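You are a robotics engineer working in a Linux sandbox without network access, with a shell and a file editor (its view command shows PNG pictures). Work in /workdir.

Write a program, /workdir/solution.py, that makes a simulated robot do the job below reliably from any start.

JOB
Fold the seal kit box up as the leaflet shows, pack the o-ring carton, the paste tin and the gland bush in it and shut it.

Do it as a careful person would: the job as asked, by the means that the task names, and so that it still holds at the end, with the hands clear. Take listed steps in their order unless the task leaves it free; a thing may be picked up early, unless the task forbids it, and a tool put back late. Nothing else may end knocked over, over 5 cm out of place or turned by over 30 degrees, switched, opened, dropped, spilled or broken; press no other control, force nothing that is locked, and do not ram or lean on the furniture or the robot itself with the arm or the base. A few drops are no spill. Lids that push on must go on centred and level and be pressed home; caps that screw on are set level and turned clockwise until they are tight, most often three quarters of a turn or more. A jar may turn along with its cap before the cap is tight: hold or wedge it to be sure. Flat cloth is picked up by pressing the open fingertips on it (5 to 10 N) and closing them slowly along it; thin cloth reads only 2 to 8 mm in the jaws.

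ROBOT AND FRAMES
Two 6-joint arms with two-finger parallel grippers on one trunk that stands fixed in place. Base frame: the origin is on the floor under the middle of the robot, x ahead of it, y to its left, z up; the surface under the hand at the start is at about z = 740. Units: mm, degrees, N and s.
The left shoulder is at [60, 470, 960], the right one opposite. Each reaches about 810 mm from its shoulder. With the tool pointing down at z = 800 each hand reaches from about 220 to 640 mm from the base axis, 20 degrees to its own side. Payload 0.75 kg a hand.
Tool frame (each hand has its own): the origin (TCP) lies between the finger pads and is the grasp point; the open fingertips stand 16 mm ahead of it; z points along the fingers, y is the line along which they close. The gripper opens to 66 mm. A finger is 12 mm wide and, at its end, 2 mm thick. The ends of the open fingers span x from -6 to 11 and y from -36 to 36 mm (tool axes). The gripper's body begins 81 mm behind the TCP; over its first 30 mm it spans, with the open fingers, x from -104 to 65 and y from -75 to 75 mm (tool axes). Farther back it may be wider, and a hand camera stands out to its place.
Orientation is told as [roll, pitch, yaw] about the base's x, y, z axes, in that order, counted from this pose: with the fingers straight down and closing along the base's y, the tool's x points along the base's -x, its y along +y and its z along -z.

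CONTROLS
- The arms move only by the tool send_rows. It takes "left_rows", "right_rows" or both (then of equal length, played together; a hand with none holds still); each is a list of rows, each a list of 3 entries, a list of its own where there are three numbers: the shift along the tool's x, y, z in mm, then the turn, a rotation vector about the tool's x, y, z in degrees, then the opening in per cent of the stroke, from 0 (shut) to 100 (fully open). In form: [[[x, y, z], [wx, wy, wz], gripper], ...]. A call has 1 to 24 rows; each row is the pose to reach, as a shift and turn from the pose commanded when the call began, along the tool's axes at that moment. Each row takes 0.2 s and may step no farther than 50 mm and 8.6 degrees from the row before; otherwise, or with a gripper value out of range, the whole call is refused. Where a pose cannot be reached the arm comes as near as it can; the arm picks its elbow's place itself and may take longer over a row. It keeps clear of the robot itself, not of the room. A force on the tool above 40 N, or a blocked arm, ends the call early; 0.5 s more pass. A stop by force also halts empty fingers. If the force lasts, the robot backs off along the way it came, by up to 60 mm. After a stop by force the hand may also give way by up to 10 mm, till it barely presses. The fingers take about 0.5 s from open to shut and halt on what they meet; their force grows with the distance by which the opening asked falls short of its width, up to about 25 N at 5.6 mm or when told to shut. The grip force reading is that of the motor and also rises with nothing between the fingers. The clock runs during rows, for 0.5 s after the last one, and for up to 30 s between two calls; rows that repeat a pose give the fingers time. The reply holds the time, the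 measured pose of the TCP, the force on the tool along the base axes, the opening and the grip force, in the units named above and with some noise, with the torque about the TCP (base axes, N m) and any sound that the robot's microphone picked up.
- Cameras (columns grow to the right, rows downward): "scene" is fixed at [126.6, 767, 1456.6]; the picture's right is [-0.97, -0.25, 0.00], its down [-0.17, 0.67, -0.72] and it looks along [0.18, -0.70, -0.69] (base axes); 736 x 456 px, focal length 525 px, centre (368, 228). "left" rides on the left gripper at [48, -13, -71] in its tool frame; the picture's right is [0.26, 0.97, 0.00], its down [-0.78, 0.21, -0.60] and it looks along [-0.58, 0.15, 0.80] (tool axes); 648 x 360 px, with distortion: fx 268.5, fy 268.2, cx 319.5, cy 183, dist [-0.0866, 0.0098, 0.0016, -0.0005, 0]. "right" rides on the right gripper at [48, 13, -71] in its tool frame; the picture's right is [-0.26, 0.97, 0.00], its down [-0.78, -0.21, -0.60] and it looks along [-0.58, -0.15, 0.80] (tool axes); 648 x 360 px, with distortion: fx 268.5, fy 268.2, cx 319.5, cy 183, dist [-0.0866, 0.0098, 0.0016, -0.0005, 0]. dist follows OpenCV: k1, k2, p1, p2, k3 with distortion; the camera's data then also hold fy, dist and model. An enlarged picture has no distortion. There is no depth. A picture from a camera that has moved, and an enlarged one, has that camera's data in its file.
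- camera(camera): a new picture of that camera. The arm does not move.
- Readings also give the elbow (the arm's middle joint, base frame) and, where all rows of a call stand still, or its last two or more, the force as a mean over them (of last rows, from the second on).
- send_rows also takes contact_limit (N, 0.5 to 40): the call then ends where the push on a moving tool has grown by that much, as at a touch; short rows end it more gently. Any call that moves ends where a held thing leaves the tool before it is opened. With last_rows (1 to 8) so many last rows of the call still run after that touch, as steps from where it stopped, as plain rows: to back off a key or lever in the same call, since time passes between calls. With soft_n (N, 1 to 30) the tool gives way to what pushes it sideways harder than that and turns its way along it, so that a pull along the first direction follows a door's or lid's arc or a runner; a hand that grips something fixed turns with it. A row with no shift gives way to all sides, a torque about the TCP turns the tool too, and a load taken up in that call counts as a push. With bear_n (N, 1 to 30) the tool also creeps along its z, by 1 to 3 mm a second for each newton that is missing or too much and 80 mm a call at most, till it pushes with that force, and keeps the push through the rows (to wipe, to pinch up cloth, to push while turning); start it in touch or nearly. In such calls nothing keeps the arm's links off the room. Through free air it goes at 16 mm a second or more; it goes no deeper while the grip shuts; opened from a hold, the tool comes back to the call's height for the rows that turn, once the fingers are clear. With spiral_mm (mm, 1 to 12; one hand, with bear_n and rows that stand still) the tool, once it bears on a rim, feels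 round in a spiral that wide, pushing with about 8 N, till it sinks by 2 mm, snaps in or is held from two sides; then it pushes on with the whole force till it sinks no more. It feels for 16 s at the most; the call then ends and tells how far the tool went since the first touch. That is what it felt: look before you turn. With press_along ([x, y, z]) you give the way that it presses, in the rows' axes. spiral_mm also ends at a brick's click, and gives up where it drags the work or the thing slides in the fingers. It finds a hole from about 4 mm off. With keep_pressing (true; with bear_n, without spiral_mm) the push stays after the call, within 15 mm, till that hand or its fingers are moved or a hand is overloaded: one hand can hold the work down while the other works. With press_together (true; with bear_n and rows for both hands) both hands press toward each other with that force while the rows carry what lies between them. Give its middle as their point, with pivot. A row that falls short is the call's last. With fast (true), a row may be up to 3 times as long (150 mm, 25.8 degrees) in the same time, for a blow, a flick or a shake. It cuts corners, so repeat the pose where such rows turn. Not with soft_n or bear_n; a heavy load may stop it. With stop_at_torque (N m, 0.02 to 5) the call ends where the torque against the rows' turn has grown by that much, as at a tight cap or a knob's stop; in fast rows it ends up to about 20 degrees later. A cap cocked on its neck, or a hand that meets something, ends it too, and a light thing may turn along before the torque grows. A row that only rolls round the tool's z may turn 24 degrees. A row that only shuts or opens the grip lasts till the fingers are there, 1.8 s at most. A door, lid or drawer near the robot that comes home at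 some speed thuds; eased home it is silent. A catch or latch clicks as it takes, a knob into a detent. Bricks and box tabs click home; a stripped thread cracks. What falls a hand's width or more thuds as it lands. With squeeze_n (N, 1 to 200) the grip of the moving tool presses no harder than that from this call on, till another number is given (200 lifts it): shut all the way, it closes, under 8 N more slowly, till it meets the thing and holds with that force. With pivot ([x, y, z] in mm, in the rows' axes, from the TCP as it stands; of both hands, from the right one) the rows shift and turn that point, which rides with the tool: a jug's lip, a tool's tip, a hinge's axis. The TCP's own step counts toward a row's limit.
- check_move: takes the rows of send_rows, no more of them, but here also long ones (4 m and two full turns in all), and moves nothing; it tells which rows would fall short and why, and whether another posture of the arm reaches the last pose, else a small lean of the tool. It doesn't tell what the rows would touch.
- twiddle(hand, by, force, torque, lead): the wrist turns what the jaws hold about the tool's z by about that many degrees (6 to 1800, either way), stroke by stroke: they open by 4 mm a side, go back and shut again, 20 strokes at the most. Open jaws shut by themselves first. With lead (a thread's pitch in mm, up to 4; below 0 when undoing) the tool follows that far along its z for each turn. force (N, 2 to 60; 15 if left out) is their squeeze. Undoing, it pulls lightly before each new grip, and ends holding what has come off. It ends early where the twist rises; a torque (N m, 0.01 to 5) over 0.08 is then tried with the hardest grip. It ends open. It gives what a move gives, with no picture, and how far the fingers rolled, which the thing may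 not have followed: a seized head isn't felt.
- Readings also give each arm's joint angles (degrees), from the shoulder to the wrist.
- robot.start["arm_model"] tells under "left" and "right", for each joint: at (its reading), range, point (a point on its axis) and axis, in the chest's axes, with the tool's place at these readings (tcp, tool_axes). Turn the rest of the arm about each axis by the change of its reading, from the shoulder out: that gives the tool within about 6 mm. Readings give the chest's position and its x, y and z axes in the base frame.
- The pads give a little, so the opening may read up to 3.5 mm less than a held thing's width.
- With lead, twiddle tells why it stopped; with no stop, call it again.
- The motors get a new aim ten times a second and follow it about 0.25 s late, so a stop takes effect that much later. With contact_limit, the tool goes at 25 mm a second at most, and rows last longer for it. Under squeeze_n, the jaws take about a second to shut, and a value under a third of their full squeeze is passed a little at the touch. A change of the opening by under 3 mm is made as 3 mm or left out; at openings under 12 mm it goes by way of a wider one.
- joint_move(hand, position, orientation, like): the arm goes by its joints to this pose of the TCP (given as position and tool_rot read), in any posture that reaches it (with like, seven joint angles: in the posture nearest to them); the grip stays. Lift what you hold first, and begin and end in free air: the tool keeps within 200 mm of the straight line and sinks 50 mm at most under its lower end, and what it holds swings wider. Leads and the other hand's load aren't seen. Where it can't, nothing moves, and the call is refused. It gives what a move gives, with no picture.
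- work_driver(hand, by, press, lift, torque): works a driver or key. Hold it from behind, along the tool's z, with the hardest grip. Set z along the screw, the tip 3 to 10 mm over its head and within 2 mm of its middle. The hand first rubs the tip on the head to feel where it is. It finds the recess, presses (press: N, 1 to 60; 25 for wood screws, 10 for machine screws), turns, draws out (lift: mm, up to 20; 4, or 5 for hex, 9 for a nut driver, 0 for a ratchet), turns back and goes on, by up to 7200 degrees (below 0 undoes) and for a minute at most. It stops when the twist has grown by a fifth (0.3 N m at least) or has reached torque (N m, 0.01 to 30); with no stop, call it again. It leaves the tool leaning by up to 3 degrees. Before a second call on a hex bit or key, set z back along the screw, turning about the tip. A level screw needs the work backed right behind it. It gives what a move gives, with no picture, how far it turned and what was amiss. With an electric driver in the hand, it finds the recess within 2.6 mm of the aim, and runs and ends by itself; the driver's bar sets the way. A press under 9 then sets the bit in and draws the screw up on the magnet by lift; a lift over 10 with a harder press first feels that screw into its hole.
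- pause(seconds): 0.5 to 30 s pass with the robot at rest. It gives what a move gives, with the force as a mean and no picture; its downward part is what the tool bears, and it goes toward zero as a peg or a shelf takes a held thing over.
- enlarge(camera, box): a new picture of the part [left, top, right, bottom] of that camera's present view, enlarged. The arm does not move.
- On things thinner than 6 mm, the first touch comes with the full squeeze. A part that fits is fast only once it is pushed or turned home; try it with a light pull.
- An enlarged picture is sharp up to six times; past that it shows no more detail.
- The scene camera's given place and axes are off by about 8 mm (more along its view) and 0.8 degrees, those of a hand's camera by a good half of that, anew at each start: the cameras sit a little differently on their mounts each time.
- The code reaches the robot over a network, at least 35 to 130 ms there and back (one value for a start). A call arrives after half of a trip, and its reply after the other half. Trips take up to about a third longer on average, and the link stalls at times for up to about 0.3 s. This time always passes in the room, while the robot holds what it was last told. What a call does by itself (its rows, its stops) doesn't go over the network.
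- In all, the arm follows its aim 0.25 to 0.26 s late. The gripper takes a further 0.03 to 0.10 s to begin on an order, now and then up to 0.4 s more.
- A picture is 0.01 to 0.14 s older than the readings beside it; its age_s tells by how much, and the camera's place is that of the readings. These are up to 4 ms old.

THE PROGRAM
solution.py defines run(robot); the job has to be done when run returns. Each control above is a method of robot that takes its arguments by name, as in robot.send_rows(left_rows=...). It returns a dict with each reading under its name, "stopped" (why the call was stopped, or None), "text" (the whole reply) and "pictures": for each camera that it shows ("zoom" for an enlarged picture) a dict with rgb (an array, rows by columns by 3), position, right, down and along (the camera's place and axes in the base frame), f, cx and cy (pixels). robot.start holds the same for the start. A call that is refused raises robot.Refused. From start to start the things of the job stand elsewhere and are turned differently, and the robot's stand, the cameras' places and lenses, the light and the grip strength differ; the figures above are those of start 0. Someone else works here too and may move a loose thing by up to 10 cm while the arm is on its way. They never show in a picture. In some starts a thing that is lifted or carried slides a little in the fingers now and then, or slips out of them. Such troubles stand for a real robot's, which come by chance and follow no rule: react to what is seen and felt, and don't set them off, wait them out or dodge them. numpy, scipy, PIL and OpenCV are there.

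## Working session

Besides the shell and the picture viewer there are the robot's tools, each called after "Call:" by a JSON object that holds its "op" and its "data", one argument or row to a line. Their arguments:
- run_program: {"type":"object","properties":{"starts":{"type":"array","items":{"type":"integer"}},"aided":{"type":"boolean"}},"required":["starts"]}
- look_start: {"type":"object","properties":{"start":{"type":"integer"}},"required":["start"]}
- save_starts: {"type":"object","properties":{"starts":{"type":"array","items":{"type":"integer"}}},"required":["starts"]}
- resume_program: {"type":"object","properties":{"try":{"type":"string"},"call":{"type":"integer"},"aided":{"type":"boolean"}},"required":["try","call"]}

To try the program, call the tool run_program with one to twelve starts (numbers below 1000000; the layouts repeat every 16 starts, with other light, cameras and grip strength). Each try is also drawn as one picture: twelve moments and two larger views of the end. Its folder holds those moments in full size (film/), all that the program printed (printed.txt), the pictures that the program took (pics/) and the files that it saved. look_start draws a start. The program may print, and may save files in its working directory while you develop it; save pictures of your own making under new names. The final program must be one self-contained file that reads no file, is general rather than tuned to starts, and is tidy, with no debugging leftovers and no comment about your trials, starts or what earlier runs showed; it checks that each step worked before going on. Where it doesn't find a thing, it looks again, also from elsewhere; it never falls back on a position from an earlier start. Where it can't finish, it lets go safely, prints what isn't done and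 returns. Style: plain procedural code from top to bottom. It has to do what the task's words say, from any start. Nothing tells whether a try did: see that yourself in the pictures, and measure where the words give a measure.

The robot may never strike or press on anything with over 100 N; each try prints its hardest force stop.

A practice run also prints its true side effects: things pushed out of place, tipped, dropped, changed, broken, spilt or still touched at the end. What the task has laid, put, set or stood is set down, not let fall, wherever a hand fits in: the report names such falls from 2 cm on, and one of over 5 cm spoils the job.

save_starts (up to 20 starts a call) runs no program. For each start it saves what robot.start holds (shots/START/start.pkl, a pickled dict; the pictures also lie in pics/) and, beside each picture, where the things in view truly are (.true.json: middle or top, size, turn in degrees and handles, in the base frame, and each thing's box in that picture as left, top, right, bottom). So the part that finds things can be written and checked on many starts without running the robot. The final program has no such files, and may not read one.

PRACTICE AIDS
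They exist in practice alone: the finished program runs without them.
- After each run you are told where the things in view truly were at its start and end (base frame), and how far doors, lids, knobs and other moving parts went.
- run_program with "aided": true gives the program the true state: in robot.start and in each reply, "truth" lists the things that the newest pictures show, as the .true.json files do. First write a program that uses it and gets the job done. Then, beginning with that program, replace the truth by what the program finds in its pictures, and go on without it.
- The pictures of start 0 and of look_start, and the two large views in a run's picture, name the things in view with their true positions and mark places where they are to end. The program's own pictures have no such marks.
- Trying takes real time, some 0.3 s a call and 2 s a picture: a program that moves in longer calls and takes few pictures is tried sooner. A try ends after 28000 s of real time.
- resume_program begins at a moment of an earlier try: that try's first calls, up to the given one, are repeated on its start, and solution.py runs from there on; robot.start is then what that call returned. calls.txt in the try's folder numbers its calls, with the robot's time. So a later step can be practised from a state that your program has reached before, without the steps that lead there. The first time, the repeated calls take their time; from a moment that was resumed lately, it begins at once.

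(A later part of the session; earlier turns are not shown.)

```bash
cd /workdir && for r in runs/064_start10[35] runs/064_start98; do echo "== $r"; grep -E "pinch:|^pressed" $r/notes.txt | sed -E 's/(back|nearB|farB|nearF|farF|front|top|inner)=[-0-9.]+ //g; s/box .*//' | cut -c1-120 | head -64; done
```

```text
== runs/064_start103
far pinch: width 1.8 depth 11 far=79.0 
pressed 16 4.2 143.9 [ 0.   3.4 21.8] far=140.5 
pressed 19 4.9 146.7 [ 1.9  0.7 22.1] far=143.1 
pressed 14 5.2 147.7 [0.2 0.8 9.9] far=144.5 
pressed 13.7 5.2 147.8 [1.5 0.6 8.7] far=144.3 
pressed 13.1 4.9 146.6 [ 1.7 -0.1  9.4] far=143.3 
pressed 13.6 4.9 146.5 [3.3 1.1 7.1] far=143.5 
pressed 14.1 4.9 146.7 [ 1.8  0.8 12.6] far=143.5 
pressed 14.6 5.2 147.9 [-0.2  1.8 13.8] far=144.1 
far pinch: width 1.8 depth 14 far=84.2 
pressed 16 5.2 143.8 [-2.3  3.8 22.6] far=143.7 
pressed 19 5.9 145.8 [ 3.9  0.7 20.9] far=146.3 
pressed 22 6.6 148.2 [ 6.6 -2.3 23.2] far=147.6 
pressed 25 7.3 150.1 [ 7.2 -1.5 21.9] far=149.7 
pressed 22 7.7 151.3 [ 4.2 -0.8 16. ] far=151.7 
pressed 22.5 8.0 152.3 [ 4.7 -1.8 13.6] far=152.5 
pressed 22.9 8.0 152.2 [ 4.2 -1.2 16.8] far=153.8 
pressed 23.4 9.1 155.4 [ 3.8 -2.  16.5] far=157.2 
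pressed 17.5 9.8 157.4 [-0.1  0.2  5.9] far=158.9 
pressed 9.5 8.8 154.9 [1.3 0.9 2.1] far=155.4 
far pinch: width 1.8 depth 14 far=91.6 
near pinch: width 2.1 depth 12 near=77.4 far=91.3 
pressed 16 4.2 142.0 [ 1.4 -0.1 22. ] near=140.6 far=91.3 
pressed 19 4.5 142.7 [ 0.9  0.5 23.7] near=143.3 far=91.3 
pressed 22 5.2 145.5 [ 1.4  0.1 24.6] near=145.4 far=91.3 
pressed 25 5.2 145.2 [ 4.4 -2.2 25.8] near=147.1 far=91.3 
pressed 22 5.9 147.8 [ 6.  -2.9 15.4] near=148.8 far=91.3 
pressed 21.4 5.9 147.7 [-2.4  1.7 13.4] near=148.6 far=91.3 
pressed 21.0 5.9 147.8 [-4.4  3.1 12.1] near=148.2 far=91.3 
pressed 20.5 5.6 146.7 [-5.3  4.9 11.8] near=147.8 far=91.3 
pressed 21.0 5.6 146.7 [-4.6  3.  11.7] near=147.7 far=91.3 
pressed 21.5 5.6 146.7 [-0.6  1.  14.9] near=148.0 far=91.3 
far pinch: width 1.8 depth 14 near=88.3 far=90.7 
far pinch: width 1.8 depth 14 near=87.7 far=91.5 
far pinch: width 1.8 depth 14 near=87.7 far=90.5 
far pinch: width 1.8 depth 14 near=89.3 far=90.1 
far wing pinch: width 1.8 depth 14 near=89.3 farW=79.2 far=90.1 
pressed 16 9.4 156.6 [-5.1  2.5 14.5] near=89.3 farW=162.6 far=90.1 
pressed 11 8.8 155.1 [-0.4  1.2  1.6] near=89.3 farW=157.2 far=90.1 
pressed 3.0 3.8 138.7 [-0.5  0.9  2. ] near=89.3 farW=138.1 far=90.1 
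pressed 3.5 3.5 137.8 [-3.2  2.3  6.6] near=89.3 farW=135.7 far=90.1 
pressed 4.0 3.1 136.1 [-2.   1.9  5.2] near=89.3 farW=135.3 far=90.1 
pressed 4.5 3.1 136.3 [-0.9  1.4  9.9] near=89.3 farW=135.0 far=90.1 
pressed 5.0 3.5 137.9 [-1.5  1.4  9.9] near=89.3 farW=136.4 far=90.1 
near wing pinch: width 1.8 depth 13 nearW=77.9 near=89.2 farW=90.7 far=90.0 
pressed 16 5.9 147.1 [ 3.2 -0.3  8.6] nearW=148.5 near=89.2 farW=90.7 far=90.0 
pressed 19 7.0 150.9 [ 0.4 -0.4 14.2] nearW=151.4 near=89.2 farW=90.7 far=90.0 
pressed 14 6.6 149.6 [1.8 0.2 6.7] nearW=150.4 near=89.2 farW=90.7 far=90.0 
pressed 13.9 6.6 149.7 [0.4 1.3 5.8] nearW=149.6 near=89.2 farW=90.7 far=90.0 
pressed 13.5 6.6 149.7 [1.1 0.5 5.3] nearW=149.4 near=89.2 farW=90.7 far=90.0 
pressed 13.2 6.6 149.7 [-0.2  2.5  5.5] nearW=149.2 near=89.2 farW=90.7 far=90.0 
pressed 12.9 6.6 149.7 [-0.8  1.1  6.3] nearW=149.2 near=89.2 farW=90.7 far=90.0 
pressed 12.5 6.6 149.7 [-3.6  0.9  5.4] nearW=149.1 near=89.2 farW=90.7 far=90.0 
flap pinch: width 1.8 depth 12 nearW=88.5 near=89.2 flap=79.5 farW=90.7 far=90.0 
pressed 16 4.9 147.3 [ 3.7 -4.  12.9] nearW=88.5 near=89.2 flap=146.5 farW=90.7 far=90.0 
pressed 11 4.2 144.8 [ 1.8 -3.3  2. ] nearW=88.5 near=89.2 flap=143.1 farW=90.7 far=90.0 
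pressed 3.0 2.8 138.9 [-4.1  0.2 -0.1] nearW=88.5 near=89.2 flap=135.3 farW=90.7 far=90.0 
pressed 2 2.4 136.9 [-1.7 -0.1 -0.9] nearW=88.5 near=89.2 flap=133.4 farW=90.7 far=90.0 
pressed 2.5 2.4 136.8 [-0.7 -0.1  1. ] nearW=88.5 near=89.2 flap=132.5 farW=90.7 far=90.0 
pressed 3.0 2.4 136.6 [-2.4  3.   2.7] nearW=88.5 near=89.2 flap=132.2 farW=90.7 far=90.0 
pressed 3.5 2.4 136.5 [-2.8  2.7  3.1] nearW=88.5 near=89.2 flap=132.2 farW=90.7 far=90.0 
far pinch: width 1.8 depth 14 near=89.2 farW=90.7 far=89.9 
== runs/064_start105
near pinch: width 1.9 depth 11 near=78.7 far=1.1 
pressed 16 4.2 143.2 [ 2.2 -1.6 21.5] near=140.2 far=1.1 
pressed 19 5.0 146.3 [ 1.8 -1.4 25.6] near=144.5 far=1.1 
pressed 22 5.4 148.0 [ 0.3 -0.6 27.3] near=146.3 far=1.1 
pressed 17 6.0 150.5 [-0.5  0.  14.6] near=148.3 far=1.1 
pressed 11.1 5.4 148.1 [-7.   4.5  7. ] near=145.8 far=1.1 
pressed 9.8 5.4 148.1 [-7.5  3.7  6. ] near=145.4 far=1.1 
pressed 8.6 5.0 146.4 [-7.8  4.4  4.8] near=143.7 far=1.1 
pressed 9.1 4.9 145.8 [-5.5  3.9  6.9] near=143.2 far=1.1 
pressed 9.6 5.0 146.1 [-0.7  1.6  8.8] near=143.9 far=1.1 
near pinch: width 1.8 depth 14 near=86.2 far=1.0 
far pinch: width 1.9 depth 14 near=86.0 far=78.9 
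pressed 16 4.3 141.1 [ 1.4  1.3 21. ] near=86.0 far=141.0 
pressed 19 4.9 142.9 [ 2.   0.9 21.5] near=86.0 far=143.7 
pressed 22 5.5 145.1 [ 1.9  0.9 25.4] near=86.0 far=145.9 
pressed 25 6.1 147.0 [ 2.1 -1.3 26.1] near=86.0 far=148.3 
pressed 20 6.2 147.2 [-1.6  0.2 14.4] near=86.0 far=149.1 
pressed 20.5 6.2 147.2 [-2.1  2.1 14.2] near=86.0 far=149.1 
pressed 21.0 6.2 147.1 [-1.3  0.6 18.2] near=86.0 far=149.1 
pressed 21.5 6.2 147.2 [-0.4  0.6 19. ] near=86.0 far=149.5 
pressed 22.0 6.5 148.2 [-0.3 -0.6 20.7] near=86.0 far=150.3 
pressed 20.6 7.0 149.9 [-1.2  0.7 15.6] near=86.0 far=151.6 
far pinch: width 1.8 depth 14 near=85.9 far=89.6 
far pinch: width 1.8 depth 14 near=87.1 far=88.1 
far pinch: width 1.8 depth 14 near=89.3 far=89.9 
far wing pinch: width 1.9 depth 14 near=89.3 farW=79.4 far=89.9 
pressed 16 10.0 158.3 [-2.6  2.2 13.2] near=89.3 flap=0.7 farW=162.4 far=89.9 
pressed 11 8.2 153.3 [ 0.1 -0.6  0.4] near=89.3 flap=0.7 farW=155.1 far=89.9 
pressed 3.5 3.8 138.7 [0.1 0.1 4.2] near=89.3 flap=0.7 farW=138.5 far=89.9 
pressed 4.0 3.6 137.8 [0.6 0.8 2.9] near=89.3 flap=0.7 farW=137.5 far=89.9 
pressed 4.5 3.6 137.8 [0.9 0.3 6.6] near=89.3 flap=0.7 farW=137.4 far=89.9 
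pressed 5.0 4.2 139.7 [3.1 0.  5.5] near=89.3 flap=0.7 farW=140.5 far=89.9 
pressed 5.5 4.2 139.8 [0.5 1.8 7.2] near=89.3 flap=0.7 farW=140.3 far=89.9 
near wing pinch: width 1.9 depth 11 nearW=77.8 near=89.3 flap=0.7 farW=89.4 far=89.9 
pressed 16 6.4 152.3 [ 5.8 -3.   7.3] nearW=150.4 near=89.3 flap=0.7 farW=89.4 far=89.9 
pressed 11 6.1 151.1 [ 0.1 -0.5  5.9] nearW=148.6 near=89.3 flap=0.7 farW=89.4 far=89.9 
pressed 7.8 5.5 149.0 [-4.9  1.7  3.8] nearW=145.2 near=89.3 flap=0.7 farW=89.4 far=89.9 
pressed 8.3 5.2 147.6 [-5.3  2.4  6.1] nearW=144.7 near=89.3 flap=0.7 farW=89.4 far=89.9 
pressed 8.8 5.2 147.5 [-2.3  1.3  7.6] nearW=144.8 near=89.3 flap=0.7 farW=89.4 far=89.9 
pressed 9.3 5.5 148.7 [-1.1 -0.2  7.9] nearW=146.0 near=89.3 flap=0.7 farW=89.4 far=89.9 
pressed 9.8 5.6 149.0 [-1.1  0.3  9.6] nearW=146.5 near=89.3 flap=0.7 farW=89.4 far=89.9 
flap pinch: width 1.9 depth 11 nearW=86.1 near=89.3 flap=79.1 farW=89.3 far=89.9 
pressed 16 5.2 150.5 [ 3.6 -3.  11.4] nearW=86.1 near=89.3 flap=148.4 farW=89.3 far=89.9 
pressed 11 4.2 146.2 [ 3.3 -2.6  0.6] nearW=86.1 near=89.3 flap=142.8 farW=89.3 far=89.9 
pressed 3.0 2.5 137.6 [-0.9  1.2  0.8] nearW=86.1 near=89.3 flap=133.4 farW=89.3 far=89.9 
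pressed 2.8 2.4 137.0 [-1.5 -0.1 -1. ] nearW=86.1 near=89.3 flap=132.2 farW=89.3 far=89.9 
pressed 3.3 2.4 136.9 [-0.9  1.5  0.7] nearW=86.1 near=89.3 flap=131.6 farW=89.3 far=89.9 
pressed 3.8 2.4 136.7 [-2.6  2.5  3.3] nearW=86.1 near=89.3 flap=131.6 farW=89.3 far=89.9 
pressed 4.3 2.4 136.7 [-1.7  3.2  4.3] nearW=86.1 near=89.3 flap=131.7 farW=89.3 far=89.9 
far pinch: width 1.8 depth 14 near=89.3 farW=89.3 far=89.9 
== runs/064_start98
far pinch: width 3.1 depth 14 far=72.5 
pressed 16 4.4 136.6 [-2.6  5.2 26.3] far=141.4 
pressed 19 5.5 140.5 [-1.2 -1.1 28.5] far=144.4 
pressed 22 6.2 142.8 [ 0.3 -0.8 28.2] far=146.6 
pressed 25 7.0 145.7 [-0.9 -1.3 28.4] far=148.6 
pressed 22 7.4 147.0 [ 0.4 -0.7 18.2] far=149.8 
pressed 22.5 7.4 147.0 [ 1.3 -2.4 19.1] far=149.9 
pressed 23.0 7.5 147.3 [ 1.  -1.  20.7] far=150.5 
pressed 23.3 7.8 148.3 [ 1.  -3.8 21.3] far=151.3 
pressed 21.7 8.3 150.0 [ 0.5  1.1 14.1] far=152.5 
pressed 16.7 7.9 148.6 [-0.9  0.4 10.7] far=151.2 
far pinch: width 2.0 depth 14 far=90.4 
near pinch: width 6.0 depth 14 near=57.9 far=89.2 
pressed 16 4.2 124.0 [ 1.9 -0.7 25. ] near=140.3 far=89.2 
pressed 19 4.9 126.4 [ 2.   0.4 26.4] near=144.5 far=89.2 
pressed 22 5.7 129.4 [-1.7  3.  29. ] near=147.1 far=89.2 
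pressed 25 6.2 131.3 [ 2.5 -0.8 29.5] near=149.0 far=89.2 
pressed 22 6.5 132.4 [ 4.4 -1.2 18.3] near=150.3 far=89.2 
pressed 22.5 6.6 132.7 [ 6.4 -2.2 21. ] near=150.6 far=89.2 
pressed 23.0 6.8 133.6 [ 3.5 -2.1 20.9] near=151.3 far=89.2 
pressed 23.5 7.2 135.1 [ 3.3 -1.4 21.9] near=152.7 far=89.2 
pressed 24.0 8.1 138.7 [ 4.3 -1.8 20.7] near=155.5 far=89.2 
pressed 24.5 9.0 141.9 [ 3.8 -1.4 21.3] near=159.0 far=89.2 
far pinch: width 2.0 depth 14 near=86.2 far=91.6 
far pinch: width 2.0 depth 14 near=90.0 far=90.2 
```

```bash
cd /workdir && for r in runs/064_start103 runs/064_start105 runs/064_start98; do echo "== $r"; grep -E "^#[0-9]+ (over|f[0-9]|down|up|seat)|SOUND|^look.*(inner|front)|raised|TROUBLE|^MARK (raised|rolled)" $r/notes.txt | sed -E 's/(nearB|farB|nearF|farF|near|far)=[-0-9.]+ //g' | cut -c1-190 | head -62; done
```

```text
== runs/064_start103
look 12 far front ear call 284 t None clear 0.76 box [369.6 228.4 740. ] 5.4 tilt -0.0 || OFF -0.1 -1.1 -0.1 
look 13 near front ear call 303 t None clear 0.76 box [369.2 228.4 740. ] 5.3 tilt -0.0 || OFF -0.2 -1.2 -0.1 
look 14 inner call 313 t None clear 0.77 box [370.2 229.2 740. ] 4.3 tilt -0.0 inner=7 || OFF -0.2 0.5 -0.3 inner:7/13
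look 15 inner call 323 t None clear 0.76 box [370.7 227.5 740. ] 4.2 tilt -0.0 inner=20 || OFF -0.1 0.1 -0.2 
look 16 far call 334 t None clear 0.76 box [366.6 224.1 740. ] -1.0 tilt -0.0 inner=19 || OFF 0.1 -0.3 -0.3 
raised front=87.9 inner=36.7 top=7.7 box [367.0, 225.0, 741.0] -1.0 t0
look 17 front call 349 t None clear 0.74 box [366.4 224.9 740. ] -0.9 tilt -0.0 front=51 inner=22 || OFF 0.5 0.1 -0.3 
MARK raised call 349 t None
look 18 far call 359 t None clear 0.74 box [328.1 139.8 740. ] 13.4 tilt -0.0 front=52 inner=22 || OFF -0.8 0.2 -0.4 
#368 over r at [  6.9 -80.5  72.9] err [ 2.5 -2.1 -0.5] F [-6.2 -8.7  2.4] w 33.9 | front=90.5 inner=23.6 top=2.7 box [330.0, 140.0, 741.0] 14.0 t0
#369 f6 r at [  7.  -75.9  70.6] err [ 2.7 -0.9 -1.9] F [-3.  -7.9  5.2] w 33.6 | front=90.5 inner=34.9 top=8.7 box [330.0, 140.0, 741.0] 14.0 t0
#370 f9 r at [  6.7 -71.8  67. ] err [ 2.4 -1.4 -3. ] F [-4.3 -9.7  9.4] w 33.6 | front=90.6 inner=46.2 top=18.1 box [330.0, 140.0, 741.0] 14.0 t0
#371 f11 r at [  7.1 -68.1  61.6] err [ 2.7 -1.5 -4.7] F [-1.9 -9.1  9.1] w 33.9 | front=90.5 inner=46.2 top=39.4 box [330.0, 140.0, 741.0] 14.0 t0
#372 f12 r at [  6.8 -65.6  54.5] err [ 2.4 -1.7 -7.5] F [-0.9 -6.1  9.8] w 34.3 | front=90.5 inner=46.0 top=63.2 box [330.0, 140.0, 741.0] 14.0 t0
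#373 f13 r at [  2.5 -63.3  44.3] err [ -1.9  -0.9 -13.1] F [-1.8 -3.9  6.3] w 34.6 | front=87.2 inner=44.4 top=86.2 box [330.0, 140.0, 741.0] 14.0 t0
#374 down r at [  2.6 -72.1  32.8] err [-1.8 -1.5 -3.2] F [ -8.  -10.    8.1] w 26.2 | front=90.5 inner=45.5 top=92.6 box [330.0, 140.0, 741.0] 14.0 t0
#375 down r at [  4.5 -71.2  30.2] err [ 0.1 -3.1  0.2] F [-10.4 -13.6   7.8] w 26.2 | front=90.5 inner=45.8 top=95.7 box [330.0, 141.0, 741.0] 14.0 t0
#377 down r at [  7.2 -70.5  26.9] err [ 2.8 -2.5  3.8] F [-5.8 -8.6  5.4] w 25.9 | front=90.5 inner=51.2 top=96.2 box [330.0, 141.0, 741.0] 14.0 t0
#379 down r at [ 10.1 -72.   22.9] err [ 5.7 -3.   6.8] F [-11.3 -15.3   8.6] w 22.4 | front=90.4 inner=59.6 top=97.4 box [330.0, 141.0, 741.0] 14.0 t0
#380 up3 r at [  9.9 -72.9  22.8] err [ 5.6 -3.9  3.7] F [-3.3 -8.1 -2.9] w 20.6 | front=89.8 inner=64.9 top=94.3 box [330.0, 141.0, 741.0] 14.0 t0
#381 up7 r at [ 10.  -73.4  22.6] err [ 5.6 -4.4 -0.5] F [ 2.5  0.9 -6.8] w 19.9 | front=89.4 inner=68.7 top=91.9 box [330.0, 141.0, 741.0] 14.0 t0
#382 up11 r at [ 10.  -75.   23.8] err [ 5.6 -6.  -3.2] F [-3.8 -9.4 -7.6] w 15.7 | front=90.1 inner=90.7 top=76.7 box [330.0, 141.0, 742.0] 14.0 t0
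#383 up15 r at [ 11.1 -77.6  25.1] err [ 6.7 -8.6 -6. ] F [  2.3  -1.1 -10. ] w 8.4 | front=90.3 inner=108.6 top=71.6 box [331.0, 142.0, 742.0] 14.0 t0
  SOUND 385 heard: click, click
#385 seat6 r at [ 11.5 -77.8  23.5] err [ 0.3 -0.5 -1.6] F [-3.5 -3.4 10.5] w 8.8 | front=90.1 inner=100.4 top=80.1 box [331.0, 142.0, 741.0] 14.0 t0
look 19 inner call 396 t None clear 0.72 box [328.4 141.3 740. ] 14.0 tilt -0.0 front=90 top=90 inner=90 || OFF -1.3 -0.3 -0.2 top:90/80 inner:90/99
look 20 inner call 414 t None clear 0.73 box [328.7 141.6 740. ] 14.0 tilt -0.0 front=90 top=90 inner=90 || OFF -0.9 -0.2 -0.3 
look 21 far call 426 t None clear 0.74 box [387.8 107.7 740. ] -2.3 tilt -0.0 front=90 top=90 inner=90 || OFF -1.0 -1.4 -0.2 
look 22 back call 439 t None clear 0.74 box [388.3 134.1 792.6] -2.8 tilt 39.8 front=90 top=90 inner=90 back=40 || OFF -1.0 -1.4 -0.2 
look 23 far wing call 457 t None clear 0.75 box [388.6 130.8 790.5] -1.4 tilt 38.0 front=90 top=90 inner=90 back=38 farW=26 || OFF -0.4 -1.9 -0.1 
look 24 far wing call 485 t None clear 0.72 box [387.1 130.1 788. ] -0.7 tilt 35.7 front=90 top=90 inner=90 back=36 farW=88 || OFF -0.2 -1.2 -0.0 
look 25 near wing call 502 t None clear 0.73 box [383.8 129.8 787.5] -1.3 tilt 35.4 front=90 top=90 inner=90 back=35 nearW=2 farW=90 || OFF -0.5 -0.6 -0.0 
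look 26 near wing call 523 t None clear 0.73 box [380.9 130.1 787. ] -0.6 tilt 34.9 front=90 top=90 inner=90 back=35 farW=90 || OFF -0.4 -0.5 -0.1 
look 27 near wing call 545 t None clear 0.74 box [381.5 128.8 786.7] -0.1 tilt 34.7 front=89 top=90 inner=90 back=35 nearW=24 farW=90 || OFF -0.4 -0.6 -0.2 
look 28 near wing call 574 t None clear 0.74 box [383.3 131.1 786.2] -0.1 tilt 34.3 front=89 top=90 inner=90 back=34 nearW=88 farW=88 || OFF -1.3 0.0 -0.3 farW:88/91
look 29 flap call 585 t None clear 0.74 box [384.  131.6 787. ] 0.1 tilt 34.9 front=89 top=90 inner=90 back=35 flap=22 nearW=88 farW=88 || OFF -0.6 0.3 -0.2 flap:22/19
look 30 flap call 612 t None clear 0.73 box [385.  132.  788.4] 0.3 tilt 36.1 front=89 top=90 inner=90 back=36 flap=82 nearW=88 farW=89 || OFF -0.5 -0.6 -0.1 
look 31 back call 622 t None clear 0.76 box [384.8 114.9 740. ] 0.3 tilt -0.0 front=89 top=90 inner=90 back=37 flap=83 nearW=88 farW=88 || OFF -0.4 -0.5 -0.0 
look 32 far call 637 t None clear 0.73 box [352.2 115.  740. ] 8.3 tilt -0.0 front=89 top=90 inner=90 back=37 flap=83 nearW=88 farW=88 || OFF -0.8 -0.4 0.1 
look 33 floor call 651 t None clear 0.73 box [352.  115.4 740. ] 8.4 tilt -0.0 front=89 top=90 inner=90 back=38 flap=83 nearW=88 farW=88 || OFF -1.0 -0.0 0.1 
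look 34 floor call 677 t None clear 0.73 box [341.6 114.7 740. ] 10.4 tilt -0.0 front=89 top=90 inner=90 back=37 flap=83 nearW=88 farW=89 || OFF -1.3 0.3 -0.1 
look 35 floor call 701 t None clear 0.73 box [341.7 114.7 740. ] 10.5 tilt -0.0 front=89 top=90 inner=90 back=38 flap=83 nearW=87 farW=89 || OFF -1.2 0.3 -0.0 
TROUBLE the gland bush was not found
look 36 floor call 726 t None clear 0.74 box [341.8 114.7 740. ] 10.5 tilt -0.0 front=89 top=90 inner=90 back=38 flap=83 nearW=87 farW=88 || OFF -1.1 0.2 -0.0 
TROUBLE the gland bush was not found
look 37 floor call 755 t None clear 0.74 box [342.  114.7 740. ] 10.5 tilt -0.0 front=89 top=90 inner=90 back=38 flap=83 nearW=87 farW=88 || OFF -0.9 0.3 -0.0 
TROUBLE the gland bush was not found
== runs/064_start105
look 9 far front ear call 221 t None clear 0.79 box [369.4 209.1 740. ] 5.3 tilt -0.0 || OFF -0.8 -0.7 0.1 
look 10 near front ear call 239 t None clear 0.79 box [369.3 209.1 740. ] 5.3 tilt -0.0 || OFF -0.3 -0.8 0.3 nearF:92/88
look 11 inner call 249 t None clear 0.81 box [369.3 208.2 740. ] 4.7 tilt -0.0 || OFF -0.4 0.0 0.0 inner:0/4
look 12 inner call 260 t None clear 0.80 box [369.9 207.4 740. ] 4.3 tilt -0.0 inner=17 || OFF -0.4 0.2 0.2 
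raised front=87.3 inner=33.4 top=7.8 box [365.0, 211.0, 741.0] 5.0 t0
look 13 front call 274 t None clear 0.78 box [369.7 209.3 740. ] 4.2 tilt -0.0 front=51 inner=19 || OFF -0.3 0.6 -0.1 
MARK raised call 274 t None
look 14 far call 285 t None clear 0.78 box [390.3  82.3 740. ] 25.9 tilt -0.0 front=52 inner=19 || OFF -0.9 1.4 -0.1 
#292 over r at [  6.  -86.4  73.5] err [ 1.7 -7.3  0. ] F [-9.1 -4.8  2.2] w 33.8 | front=85.8 inner=20.8 top=1.7 box [387.0, 85.0, 741.0] 26.0 t0
#293 f6 r at [  4.4 -78.3  70.4] err [ 0.  -2.7 -2.3] F [-3.6 -6.   5. ] w 33.5 | front=90.5 inner=27.4 top=7.1 box [387.0, 85.0, 741.0] 26.0 t0
#294 f9 r at [  4.4 -73.8  67.1] err [ 0.  -3.  -3.2] F [-3.8 -7.9  8.6] w 33.6 | front=90.6 inner=40.8 top=14.8 box [387.0, 85.0, 741.0] 26.0 t0
#295 f11 r at [  4.3 -68.7  61.5] err [-0.  -1.8 -5.3] F [-5.  -6.7  8.8] w 34.0 | front=90.6 inner=42.6 top=40.0 box [387.0, 85.0, 741.0] 26.0 t0
#296 f12 r at [  4.6 -67.1  56.2] err [ 0.2 -2.9 -6.4] F [-4.4 -6.2 10.2] w 34.2 | front=90.5 inner=42.3 top=60.6 box [387.0, 85.0, 741.0] 26.0 t0
#297 f13 r at [ -2.4 -56.   45.2] err [ -6.8   6.5 -12.8] F [-1.7 -0.7  6.1] w 34.4 | front=89.7 inner=40.3 top=79.5 box [387.0, 85.0, 741.0] 26.0 t0
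#298 down r at [ -0.2 -72.4  31.9] err [-4.5 -1.8 -4. ] F [-13.2  -6.9   6.7] w 26.8 | front=87.8 inner=49.8 top=89.3 box [387.0, 85.0, 741.0] 26.0 t0
#299 down r at [  3.7 -71.5  29.6] err [-0.7 -3.4 -0.3] F [-12.9  -7.2   5.3] w 26.8 | front=88.0 inner=53.6 top=89.4 box [387.0, 85.0, 741.0] 26.0 t0
#301 down r at [  6.7 -71.7  26.6] err [ 2.3 -3.7  3.5] F [-7.2 -4.2  3.9] w 25.1 | front=88.2 inner=61.6 top=88.4 box [387.0, 85.0, 741.0] 26.0 t0
#303 down r at [  8.1 -72.9  23.1] err [ 3.8 -3.9  7. ] F [-10.1  -6.6   6.4] w 23.3 | front=88.7 inner=61.8 top=95.0 box [387.0, 85.0, 741.0] 26.0 t0
#304 up3 r at [  8.1 -73.9  23. ] err [ 3.7 -4.9  3.9] F [11.9  4.  -1.8] w 18.7 | front=89.5 inner=73.4 top=88.7 box [387.0, 86.0, 741.0] 26.0 t0
#305 up7 r at [  8.  -75.2  24.8] err [ 3.6 -6.2  1.7] F [ 8.3  3.  -5.6] w 16.4 | front=88.9 inner=84.1 top=82.0 box [387.0, 86.0, 742.0] 26.0 t0
#306 up11 r at [  7.9 -78.6  25.5] err [ 3.5 -9.6 -1.6] F [-1.8 -3.7 -8.5] w 8.5 | front=90.0 inner=108.6 top=71.6 box [387.0, 86.0, 742.0] 26.0 t0
#308 seat6 r at [  8.  -78.9  24.4] err [ 0.  -0.4 -1.1] F [5.1 3.6 6.1] w 8.4 | front=89.9 inner=108.3 top=71.9 box [387.0, 86.0, 741.0] 26.0 t0
#309 seat10 r at [  8.1 -78.9  24.4] err [ 0.1 -0.4 -1.1] F [11.4  5.9 11.1] w 8.4 | front=89.9 inner=108.2 top=71.9 box [387.0, 86.0, 741.0] 26.0 t0
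#310 seat14 r at [  8.  -79.   24.3] err [ 0.  -0.5 -1.2] F [ 4.   2.8 15.4] w 8.4 | front=89.9 inner=107.9 top=72.2 box [387.0, 86.0, 741.0] 26.0 t0
#311 seat17 r at [  8.  -79.   24.2] err [ 0.  -0.5 -1.3] F [11.5  6.5 16.5] w 8.4 | front=89.9 inner=107.3 top=72.9 box [387.0, 86.0, 741.0] 26.0 t0
#312 seat20 r at [  8. -79.  24.] err [-0.  -0.6 -1.5] F [14.7  8.9 19.1] w 8.5 | front=89.8 inner=106.0 top=74.2 box [387.0, 86.0, 741.0] 26.0 t0
  SOUND 313 heard: click, click
#313 seat23 r at [  8.1 -79.1  23.2] err [ 0.1 -0.6 -2.3] F [17.3  9.1 23.9] w 8.5 | front=89.6 inner=99.8 top=80.6 box [387.0, 86.0, 741.0] 26.0 t0
look 15 inner call 323 t None clear 0.77 box [390.7  82.4 740. ] 26.0 tilt -0.0 front=90 top=90 inner=90 || OFF -1.1 0.7 0.0 top:90/80 inner:90/99
look 16 inner call 339 t None clear 0.77 box [391.3  82.2 740. ] 26.0 tilt -0.0 front=90 top=90 inner=90 || OFF -0.7 0.0 0.1 
look 17 far call 349 t None clear 0.77 box [420.7  68.2 740. ] 3.2 tilt -0.0 front=90 top=90 inner=90 || OFF -0.6 -0.6 0.2 
look 18 back call 361 t None clear 0.76 box [417.8  93.4 792.9] 3.9 tilt 40.1 front=90 top=90 inner=90 back=40 || OFF -0.6 -0.1 0.2 top:90/86 inner:90/93
look 19 far wing call 378 t None clear 0.77 box [419.3  90.5 789.3] 5.3 tilt 36.9 front=90 top=90 inner=90 back=37 farW=14 || OFF -0.4 0.6 -0.1 top:90/86 inner:90/93
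look 20 far wing call 389 t None clear 0.77 box [419.   90.4 788.8] 6.0 tilt 36.5 front=90 top=90 inner=90 back=36 farW=28 || OFF -0.6 0.5 0.1 top:90/86 inner:90/93
look 21 far wing call 416 t None clear 0.77 box [417.3  92.3 788.1] 6.2 tilt 35.9 front=90 top=90 inner=90 back=36 farW=88 || OFF -0.5 0.2 0.1 top:90/86 inner:90/93
look 22 near wing call 429 t None clear 0.79 box [421.3  90.5 787.7] 6.2 tilt 35.5 front=90 top=90 inner=90 back=36 nearW=21 farW=88 || OFF 0.1 0.6 0.3 top:90/86 inner:90/93
look 23 near wing call 457 t None clear 0.77 box [422.8  92.8 786.8] 6.5 tilt 34.8 front=90 top=90 inner=90 back=35 nearW=85 farW=88 || OFF -0.7 0.3 0.1 top:90/86 inner:90/93
look 24 flap call 467 t None clear 0.77 box [419.8  92.3 786.5] 5.7 tilt 34.5 front=90 top=90 inner=90 back=35 flap=21 nearW=85 farW=88 || OFF -0.5 0.3 0.0 top:90/86 inner:90/93
look 25 flap call 495 t None clear 0.76 box [418.2  92.1 788.4] 5.8 tilt 36.1 front=89 top=90 inner=90 back=36 flap=81 nearW=85 farW=88 || OFF -0.3 -0.3 0.1 top:90/86 inner:90/93
look 26 back call 504 t None clear 0.80 box [420.2  77.3 740. ] 6.1 tilt -0.0 front=89 top=90 inner=90 back=37 flap=81 nearW=85 farW=88 || OFF 0.2 -0.1 0.1 top:90/86 inner:90/94
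look 27 floor call 530 t None clear 0.76 box [419.3  76.7 740. ] 6.2 tilt -0.0 front=89 top=90 inner=90 back=37 flap=81 nearW=85 farW=88 || OFF -0.8 -0.4 0.1 top:90/86 inner:90/94
look 28 far call 541 t None clear 0.77 box [352.2  53.5 740. ] 8.6 tilt 0.0 front=89 top=90 inner=90 back=37 flap=81 nearW=85 farW=88 || OFF -0.5 -0.1 0.2 top:90/86 inner:90/94
look 29 floor call 559 t None clear 0.76 box [352.2  53.5 740. ] 8.6 tilt 0.0 front=89 top=90 inner=90 back=37 flap=81 nearW=85 farW=88 || OFF -0.5 -0.1 0.2 top:90/86 inner:90/94
look 30 floor call 580 t None clear 0.76 box [352.2  53.4 740. ] 8.6 tilt 0.0 front=89 top=90 inner=90 back=37 flap=81 nearW=85 farW=88 || OFF -0.4 -0.2 0.2 top:90/86 inner:90/94
look 31 floor call 606 t None clear 0.76 box [338.8  62.9 740. ] 9.0 tilt 0.0 front=89 top=90 inner=90 back=37 flap=81 nearW=85 farW=88 || OFF -0.4 -0.1 0.2 top:90/86 inner:90/94
TROUBLE the gland bush was not found
look 32 floor call 631 t None clear 0.77 box [338.8  62.7 740. ] 9.0 tilt 0.0 front=89 top=90 inner=90 back=37 flap=81 nearW=85 farW=88 || OFF -0.5 -0.4 0.2 top:90/86 inner:90/94
#672 down l at [  2.1 -29.7 103.9] err [ 2.1  0.7 -3.2] F [-3.9  6.1  3.4] w 0.0 | front=89.5 inner=93.7 nearW=87.4 lid=66.2 flap=93.5 farW=89.3 top=85.5 box [335.0, 66.0, 741.0] 9.0 t0
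#672 down r at [ -1.8 -70.8  93.2] err [-1.8 -1.4 -0.3] F [0.1 0.7 2.7] w 0.0 | front=89.5 inner=93.7 nearW=87.4 lid=66.2 flap=93.5 farW=89.3 top=85.5 box [335.0, 66.0, 741.0] 9.0 t0
#673 down l at [  2.7 -36.8  91.2] err [ 2.7 -0.6 -1.8] F [-3.3  8.   5.6] w 0.0 | front=89.4 inner=93.7 nearW=87.6 lid=72.9 flap=94.3 farW=89.3 top=85.5 box [335.0, 65.0, 741.0] 9.0 t0
#673 down r at [ -1.  -75.3  73.9] err [-1.  -2.  -0.9] F [-0.2 -0.4  3.4] w 0.0 | front=89.4 inner=93.7 nearW=87.6 lid=72.9 flap=94.3 farW=89.3 top=85.5 box [335.0, 65.0, 741.0] 9.0 t0
#674 down l at [  5.7 -44.3  91.1] err [ 5.7 -4.  12.7] F [-7.2 17.2 19.5] w 0.0 | front=90.5 inner=89.5 nearW=87.6 lid=72.9 flap=96.3 farW=89.3 top=89.7 box [340.0, 60.0, 741.0] 8.0 t0
#674 down r at [  5.4 -84.4  56.6] err [ 5.4 -8.4 -2.2] F [ 0.9 -3.8  4.9] w 0.0 | front=90.5 inner=89.5 nearW=87.6 lid=72.9 flap=96.3 farW=89.3 top=89.7 box [340.0, 60.0, 741.0] 8.0 t0
look 33 lid call 699 t None clear 0.74 box [350.7  44.7 740. ] 7.1 tilt 0.0 front=89 top=90 inner=90 back=91 lid=89 flap=87 nearW=82 farW=88 || OFF -0.3 -0.8 0.5 farB:85/89 top:90/95 inner:9
== runs/064_start98
look 11 far front ear call 264 t None clear 0.80 box [389.1 197.2 740. ] 3.5 tilt -0.0 || OFF 0.4 -1.1 -0.1 
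look 12 near front ear call 287 t None clear 0.79 box [388.9 197.  740. ] 3.5 tilt -0.0 || OFF 0.3 -1.3 -0.0 
look 13 inner call 300 t None clear 0.80 box [391.3 197.4 740. ] 1.9 tilt -0.0 inner=8 || OFF 0.9 -0.7 -0.1 inner:8/12
look 14 inner call 312 t None clear 0.80 box [391.6 197.  740. ] 1.6 tilt -0.0 inner=29 || OFF 0.5 -0.3 -0.0 inner:29/26
raised front=86.7 inner=39.9 top=7.0 box [391.0, 198.0, 741.0] 1.0 t0
look 15 front call 328 t None clear 0.77 box [392.  196.3 740. ] 1.3 tilt -0.0 front=51 inner=29 || OFF 1.1 -0.0 -0.2 
MARK raised call 328 t None
look 16 far call 339 t None clear 0.78 box [328.3  80.5 740. ] 12.6 tilt -0.0 front=51 inner=28 || OFF -0.2 -0.0 -0.5 
#345 over r at [  1.6 -80.3  71.9] err [ 1.6 -3.9 -0.1] F [-6.  -6.2  0.9] w 33.7 | front=89.5 inner=26.6 top=1.7 box [327.0, 82.0, 741.0] 13.0 t0
#346 f6 r at [  1.6 -74.6  69.4] err [ 1.6 -1.5 -1.5] F [-3.7 -7.6  5.1] w 33.7 | front=90.5 inner=38.3 top=7.5 box [327.0, 82.0, 741.0] 13.0 t0
#347 f9 r at [  1.9 -71.   66.1] err [ 1.9 -2.3 -1.8] F [-2.9 -9.5  7.8] w 33.7 | front=90.5 inner=50.4 top=13.6 box [327.0, 82.0, 741.0] 13.0 t0
#348 f11 r at [  1.7 -67.8  61.6] err [ 1.7 -2.5 -2.5] F [-1.6 -7.9  9.8] w 34.1 | front=90.6 inner=54.9 top=28.1 box [327.0, 82.0, 741.0] 13.0 t0
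#349 f12 r at [  1.8 -66.1  55.5] err [ 1.8 -3.  -4. ] F [-2.  -5.9  9.1] w 34.5 | front=90.5 inner=54.9 top=48.2 box [327.0, 82.0, 741.0] 13.0 t0
#350 f13 r at [ -0.2 -63.9  47. ] err [-0.2 -1.9 -7.8] F [-1.  -2.1  8.4] w 34.8 | front=90.4 inner=53.8 top=72.3 box [327.0, 82.0, 741.0] 13.0 t0
#351 f14 r at [ -3.7 -65.   39.3] err [ -3.7  -3.  -10.8] F [1.4 0.4 6.1] w 35.2 | front=87.6 inner=54.1 top=87.1 box [327.0, 82.0, 741.0] 13.0 t0
#353 down r at [ -3.5 -72.4  32.9] err [-3.5 -2.1 -2.1] F [-8.2 -6.8  0.5] w 27.7 | front=87.7 inner=47.0 top=88.4 box [327.0, 82.0, 741.0] 13.0 t0
#354 down r at [ -1.7 -70.3  32.7] err [-1.7 -2.5  3.8] F [-8.8 -9.3  1.4] w 27.0 | front=90.5 inner=47.0 top=89.2 box [328.0, 83.0, 741.0] 13.0 t0
#355 down r at [ -0.  -69.8  31. ] err [-0.  -1.8  9. ] F [-12.1 -13.8   6.8] w 26.3 | front=90.5 inner=47.5 top=93.3 box [328.0, 84.0, 741.0] 13.0 t0
#356 down r at [  2.8 -70.7  27.8] err [ 2.8 -1.7 12.8] F [-13.  -14.7   7.6] w 24.3 | front=90.5 inner=52.2 top=96.3 box [328.0, 84.0, 741.0] 14.0 t0
#357 up3 r at [  3.9 -72.7  28.3] err [ 3.9 -3.7 10.3] F [-13.  -14.9  -2.8] w 18.9 | front=90.1 inner=61.8 top=96.2 box [328.0, 84.0, 742.0] 14.0 t0
#358 up7 r at [  4.1 -72.9  28.7] err [ 4.1 -3.9  6.7] F [-6.2 -7.7 -4.7] w 18.6 | front=89.7 inner=62.3 top=96.2 box [328.0, 85.0, 742.0] 14.0 t0
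#359 up11 r at [  4.  -72.9  29.8] err [ 4.  -3.9  3.8] F [-4.5 -7.3 -8.2] w 18.3 | back=0.8 front=89.0 inner=63.2 top=96.2 box [328.0, 85.0, 743.0] 14.0 t1
#360 up15 r at [  4.  -72.8  31.2] err [ 4.  -3.8  1.2] F [ -3.3  -4.4 -11. ] w 17.9 | back=1.3 front=88.8 inner=64.6 top=95.4 box [328.0, 85.0, 743.0] 14.0 t1
#361 up19 r at [  4.  -72.9  31.8] err [ 4.  -3.9 -2.2] F [  1.2   0.3 -13.4] w 17.9 | back=1.6 front=88.8 inner=65.3 top=94.9 box [328.0, 85.0, 744.0] 14.0 t2
#362 up23 r at [  3.9 -72.9  32.5] err [ 3.9 -3.9 -5.5] F [  8.3   6.5 -17. ] w 17.8 | back=1.8 front=88.8 inner=66.1 top=94.3 box [328.0, 85.0, 744.0] 14.0 t2
#364 seat6 r at [  3.2 -73.3  28.1] err [-0.7 -0.5 -4.4] F [4.6 7.  3.2] w 17.9 | front=88.8 inner=66.5 top=94.1 box [328.0, 85.0, 741.0] 14.0 t0
#365 seat10 r at [  3.2 -73.4  28.1] err [-0.7 -0.6 -4.4] F [-0.5 -0.3  1.6] w 17.9 | front=88.8 inner=66.5 top=94.0 box [328.0, 85.0, 741.0] 14.0 t0
#366 seat14 r at [  3.1 -73.4  28.1] err [-0.8 -0.6 -4.4] F [6.1 8.4 8.5] w 17.9 | front=88.8 inner=66.6 top=94.0 box [328.0, 85.0, 741.0] 14.0 t0
#367 seat17 r at [  3.1 -73.3  28.1] err [-0.8 -0.6 -4.4] F [ 7.   7.6 13.4] w 17.9 | front=88.8 inner=66.7 top=94.0 box [328.0, 85.0, 741.0] 14.0 t0
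#368 seat20 r at [  3.1 -73.3  28.1] err [-0.8 -0.6 -4.4] F [ 5.4  5.  15.2] w 17.8 | front=88.8 inner=66.7 top=93.9 box [328.0, 85.0, 741.0] 14.0 t0
#369 seat23 r at [  3.1 -73.4  28.1] err [-0.8 -0.6 -4.4] F [ 1.4  0.7 16.2] w 17.8 | front=88.8 inner=66.7 top=93.9 box [328.0, 85.0, 741.0] 14.0 t0
#370 seat26 r at [  3.  -73.4  28. ] err [-0.9 -0.6 -4.5] F [ 1.6  2.1 20.6] w 17.8 | front=88.8 inner=66.7 top=93.9 box [328.0, 85.0, 741.0] 14.0 t0
#371 seat29 r at [  3.  -73.4  28. ] err [-0.9 -0.6 -4.5] F [-1.6 -2.  20.9] w 17.8 | front=88.8 inner=66.7 top=93.9 box [328.0, 85.0, 741.0] 14.0 t0
look 17 inner call 382 t None clear 0.80 box [328.9  83.4 740. ] 13.2 tilt -0.0 front=53 top=41 inner=48 || OFF 0.0 -0.1 -0.4 top:41/56 inner:48/38
MARK raised call 382 t None
look 18 far call 393 t None clear 0.80 box [343.1  80.4 740. ] 18.8 tilt -0.0 front=53 top=40 inner=51 || OFF -0.5 0.2 -0.5 top:40/56 inner:51/38
#400 over r at [  1.5 -64.7  69.5] err [ 1.5 -2.   9. ] F [-8.9 -6.9  4.8] w 33.9 | front=62.3 inner=38.8 top=68.8 box [343.0, 81.0, 741.0] 19.0 t0
#401 f6 r at [  2.  -62.1  68.3] err [2.  0.5 8.9] F [-1.7 -6.4 10.3] w 33.9 | front=64.0 inner=40.1 top=75.3 box [343.0, 81.0, 741.0] 19.0 t0
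#402 f9 r at [  1.9 -61.8  68.4] err [ 1.9  0.8 10.6] F [-3.8 -6.6 15. ] w 33.7 | front=64.4 inner=37.4 top=77.4 box [343.0, 81.0, 741.0] 19.0 t0
#403 f11 r at [  2.  -61.9  68.1] err [ 2.   0.7 12. ] F [-0.8 -4.7 18.6] w 33.1 | front=64.2 inner=34.8 top=79.5 box [343.0, 81.0, 741.0] 19.0 t0
#404 f12 r at [  2.1 -61.9  67.8] err [ 2.1  0.7 14.1] F [-1.1 -3.  22.8] w 32.8 | front=64.0 inner=31.1 top=82.3 box [343.0, 81.0, 741.0] 19.0 t0
#405 f13 r at [  2.2 -62.1  67.5] err [ 2.2  0.9 17.8] F [-4.7 -5.7 29. ] w 32.6 | front=63.8 inner=26.0 top=86.2 box [343.0, 82.0, 741.0] 19.0 t0
#406 f14 r at [  2.3 -62.1  67.4] err [ 2.3  2.1 21.6] F [-7.9 -6.7 30.8] w 32.6 | front=63.7 inner=24.0 top=87.8 box [343.0, 82.0, 741.0] 19.0 t0
#407 f16 r at [  2.3 -62.9  67. ] err [ 2.3  3.3 24.6] F [-1.2 -2.  36.8] w 31.7 | front=63.3 inner=17.4 top=92.8 box [343.0, 82.0, 741.0] 19.0 t0
#408 f19 r at [  2.3 -63.1  66.9] err [ 2.3  3.  24.5] F [-0.7 -3.3 37.8] w 31.6 | front=63.1 inner=17.1 top=93.1 box [343.0, 82.0, 741.0] 19.0 t0
#409 f22 r at [  1.8 -62.2  68.6] err [0. 0. 0.] F [0.8 0.4 4.5] w 33.7 | front=63.8 inner=31.7 top=81.9 box [343.0, 82.0, 741.0] 19.0 t0
#410 f25 r at [  1.6 -62.1  68.5] err [0. 0. 0.] F [1.9 0.5 3.8] w 33.7 | front=63.7 inner=32.1 top=81.6 box [343.0, 82.0, 741.0] 19.0 t0
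#411 down r at [ 10.4 -73.   58.7] err [10.4 -2.7 23.8] F [-13.4 -11.6  21. ] w 26.3 | front=64.1 inner=30.8 top=82.6 box [347.0, 90.0, 741.0] 20.0 t0
#412 down r at [ 13.9 -69.1  57.1] err [13.9 -1.2 28.2] F [-10.9 -10.2  17.5] w 26.7 | front=64.2 inner=30.7 top=82.6 box [348.0, 93.0, 741.0] 21.0 t0
#413 down r at [ 15.3 -67.9  55.2] err [15.3  0.1 33.2] F [-12.1 -11.2  20.3] w 25.2 | front=64.4 inner=30.6 top=82.7 box [349.0, 95.0, 741.0] 21.0 t0
#414 down r at [ 16.1 -67.5  54.1] err [16.1  1.5 39.1] F [-12.9 -12.3  22.2] w 23.4 | front=64.5 inner=30.7 top=82.7 box [349.0, 96.0, 741.0] 21.0 t0
#415 up3 r at [ 18.2 -69.8  54.4] err [18.2 -0.8 36.4] F [-7.  -8.4 10.7] w 0.0 | front=67.2 inner=32.4 top=80.9 box [349.0, 103.0, 741.0] 21.0 t0
#417 seat6 r at [ 21.1 -72.2  56.6] err [ 3.8 -1.9  2. ] F [2.2 1.7 4. ] w 0.0 | front=49.4 inner=42.5 top=69.3 box [349.0, 103.0, 741.0] 21.0 t0
#418 seat10 r at [ 20.4 -74.5  51.4] err [ 3.1 -4.2 -3.2] F [2.8 1.6 6.6] w 0.0 | front=45.3 inner=45.9 top=75.0 box [349.0, 103.0, 741.0] 21.0 t0
#419 seat14 r at [ 20.4 -75.   51.2] err [ 3.1 -4.7 -3.4] F [-6.8 -5.  11.3] w 0.0 | front=44.8 inner=45.9 top=75.2 box [349.0, 103.0, 742.0] 21.0 t0
#420 seat17 r at [ 20.4 -75.1  51.1] err [ 3.1 -4.8 -3.5] F [ 5.   4.5 14.8] w 0.0 | front=44.6 inner=45.4 top=75.8 box [349.0, 103.0, 742.0] 21.0 t0
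#421 seat20 r at [ 20.4 -75.3  51.3] err [ 3.1 -5.  -3.4] F [ 5.2  3.8 19.2] w 0.0 | front=44.2 inner=44.0 top=77.2 box [349.0, 103.0, 742.0] 21.0 t0
#422 seat23 r at [ 20.4 -75.5  51.1] err [ 3.1 -5.2 -3.5] F [-0.4 -1.8 19.8] w 0.0 | front=43.9 inner=43.8 top=77.5 box [349.0, 103.0, 742.0] 21.0 t0
#423 seat26 r at [ 20.5 -75.6  50.7] err [ 3.2 -5.3 -3.9] F [ 7.8  4.9 24.8] w 0.0 | front=43.2 inner=40.9 top=80.2 box [349.0, 103.0, 742.0] 21.0 t0
#424 seat29 r at [ 20.7 -83.2  46.3] err [  3.4 -12.9  -8.3] F [-6.1 -7.5 22.7] w 0.0 | front=32.4 inner=38.3 top=86.7 box [349.0, 103.0, 742.0] 21.0 t0
look 19 inner call 443 t None clear 0.75 box [343.3 123.7 740. ] 21.2 tilt -0.0 front=33 top=43 inner=47 || OFF 0.3 -1.1 -0.3 front:33/28 top:43/56 inner:47/37
raised front=27.9 inner=37.0 top=56.2 box [342.0, 126.0, 741.0] 22.0 t0
```

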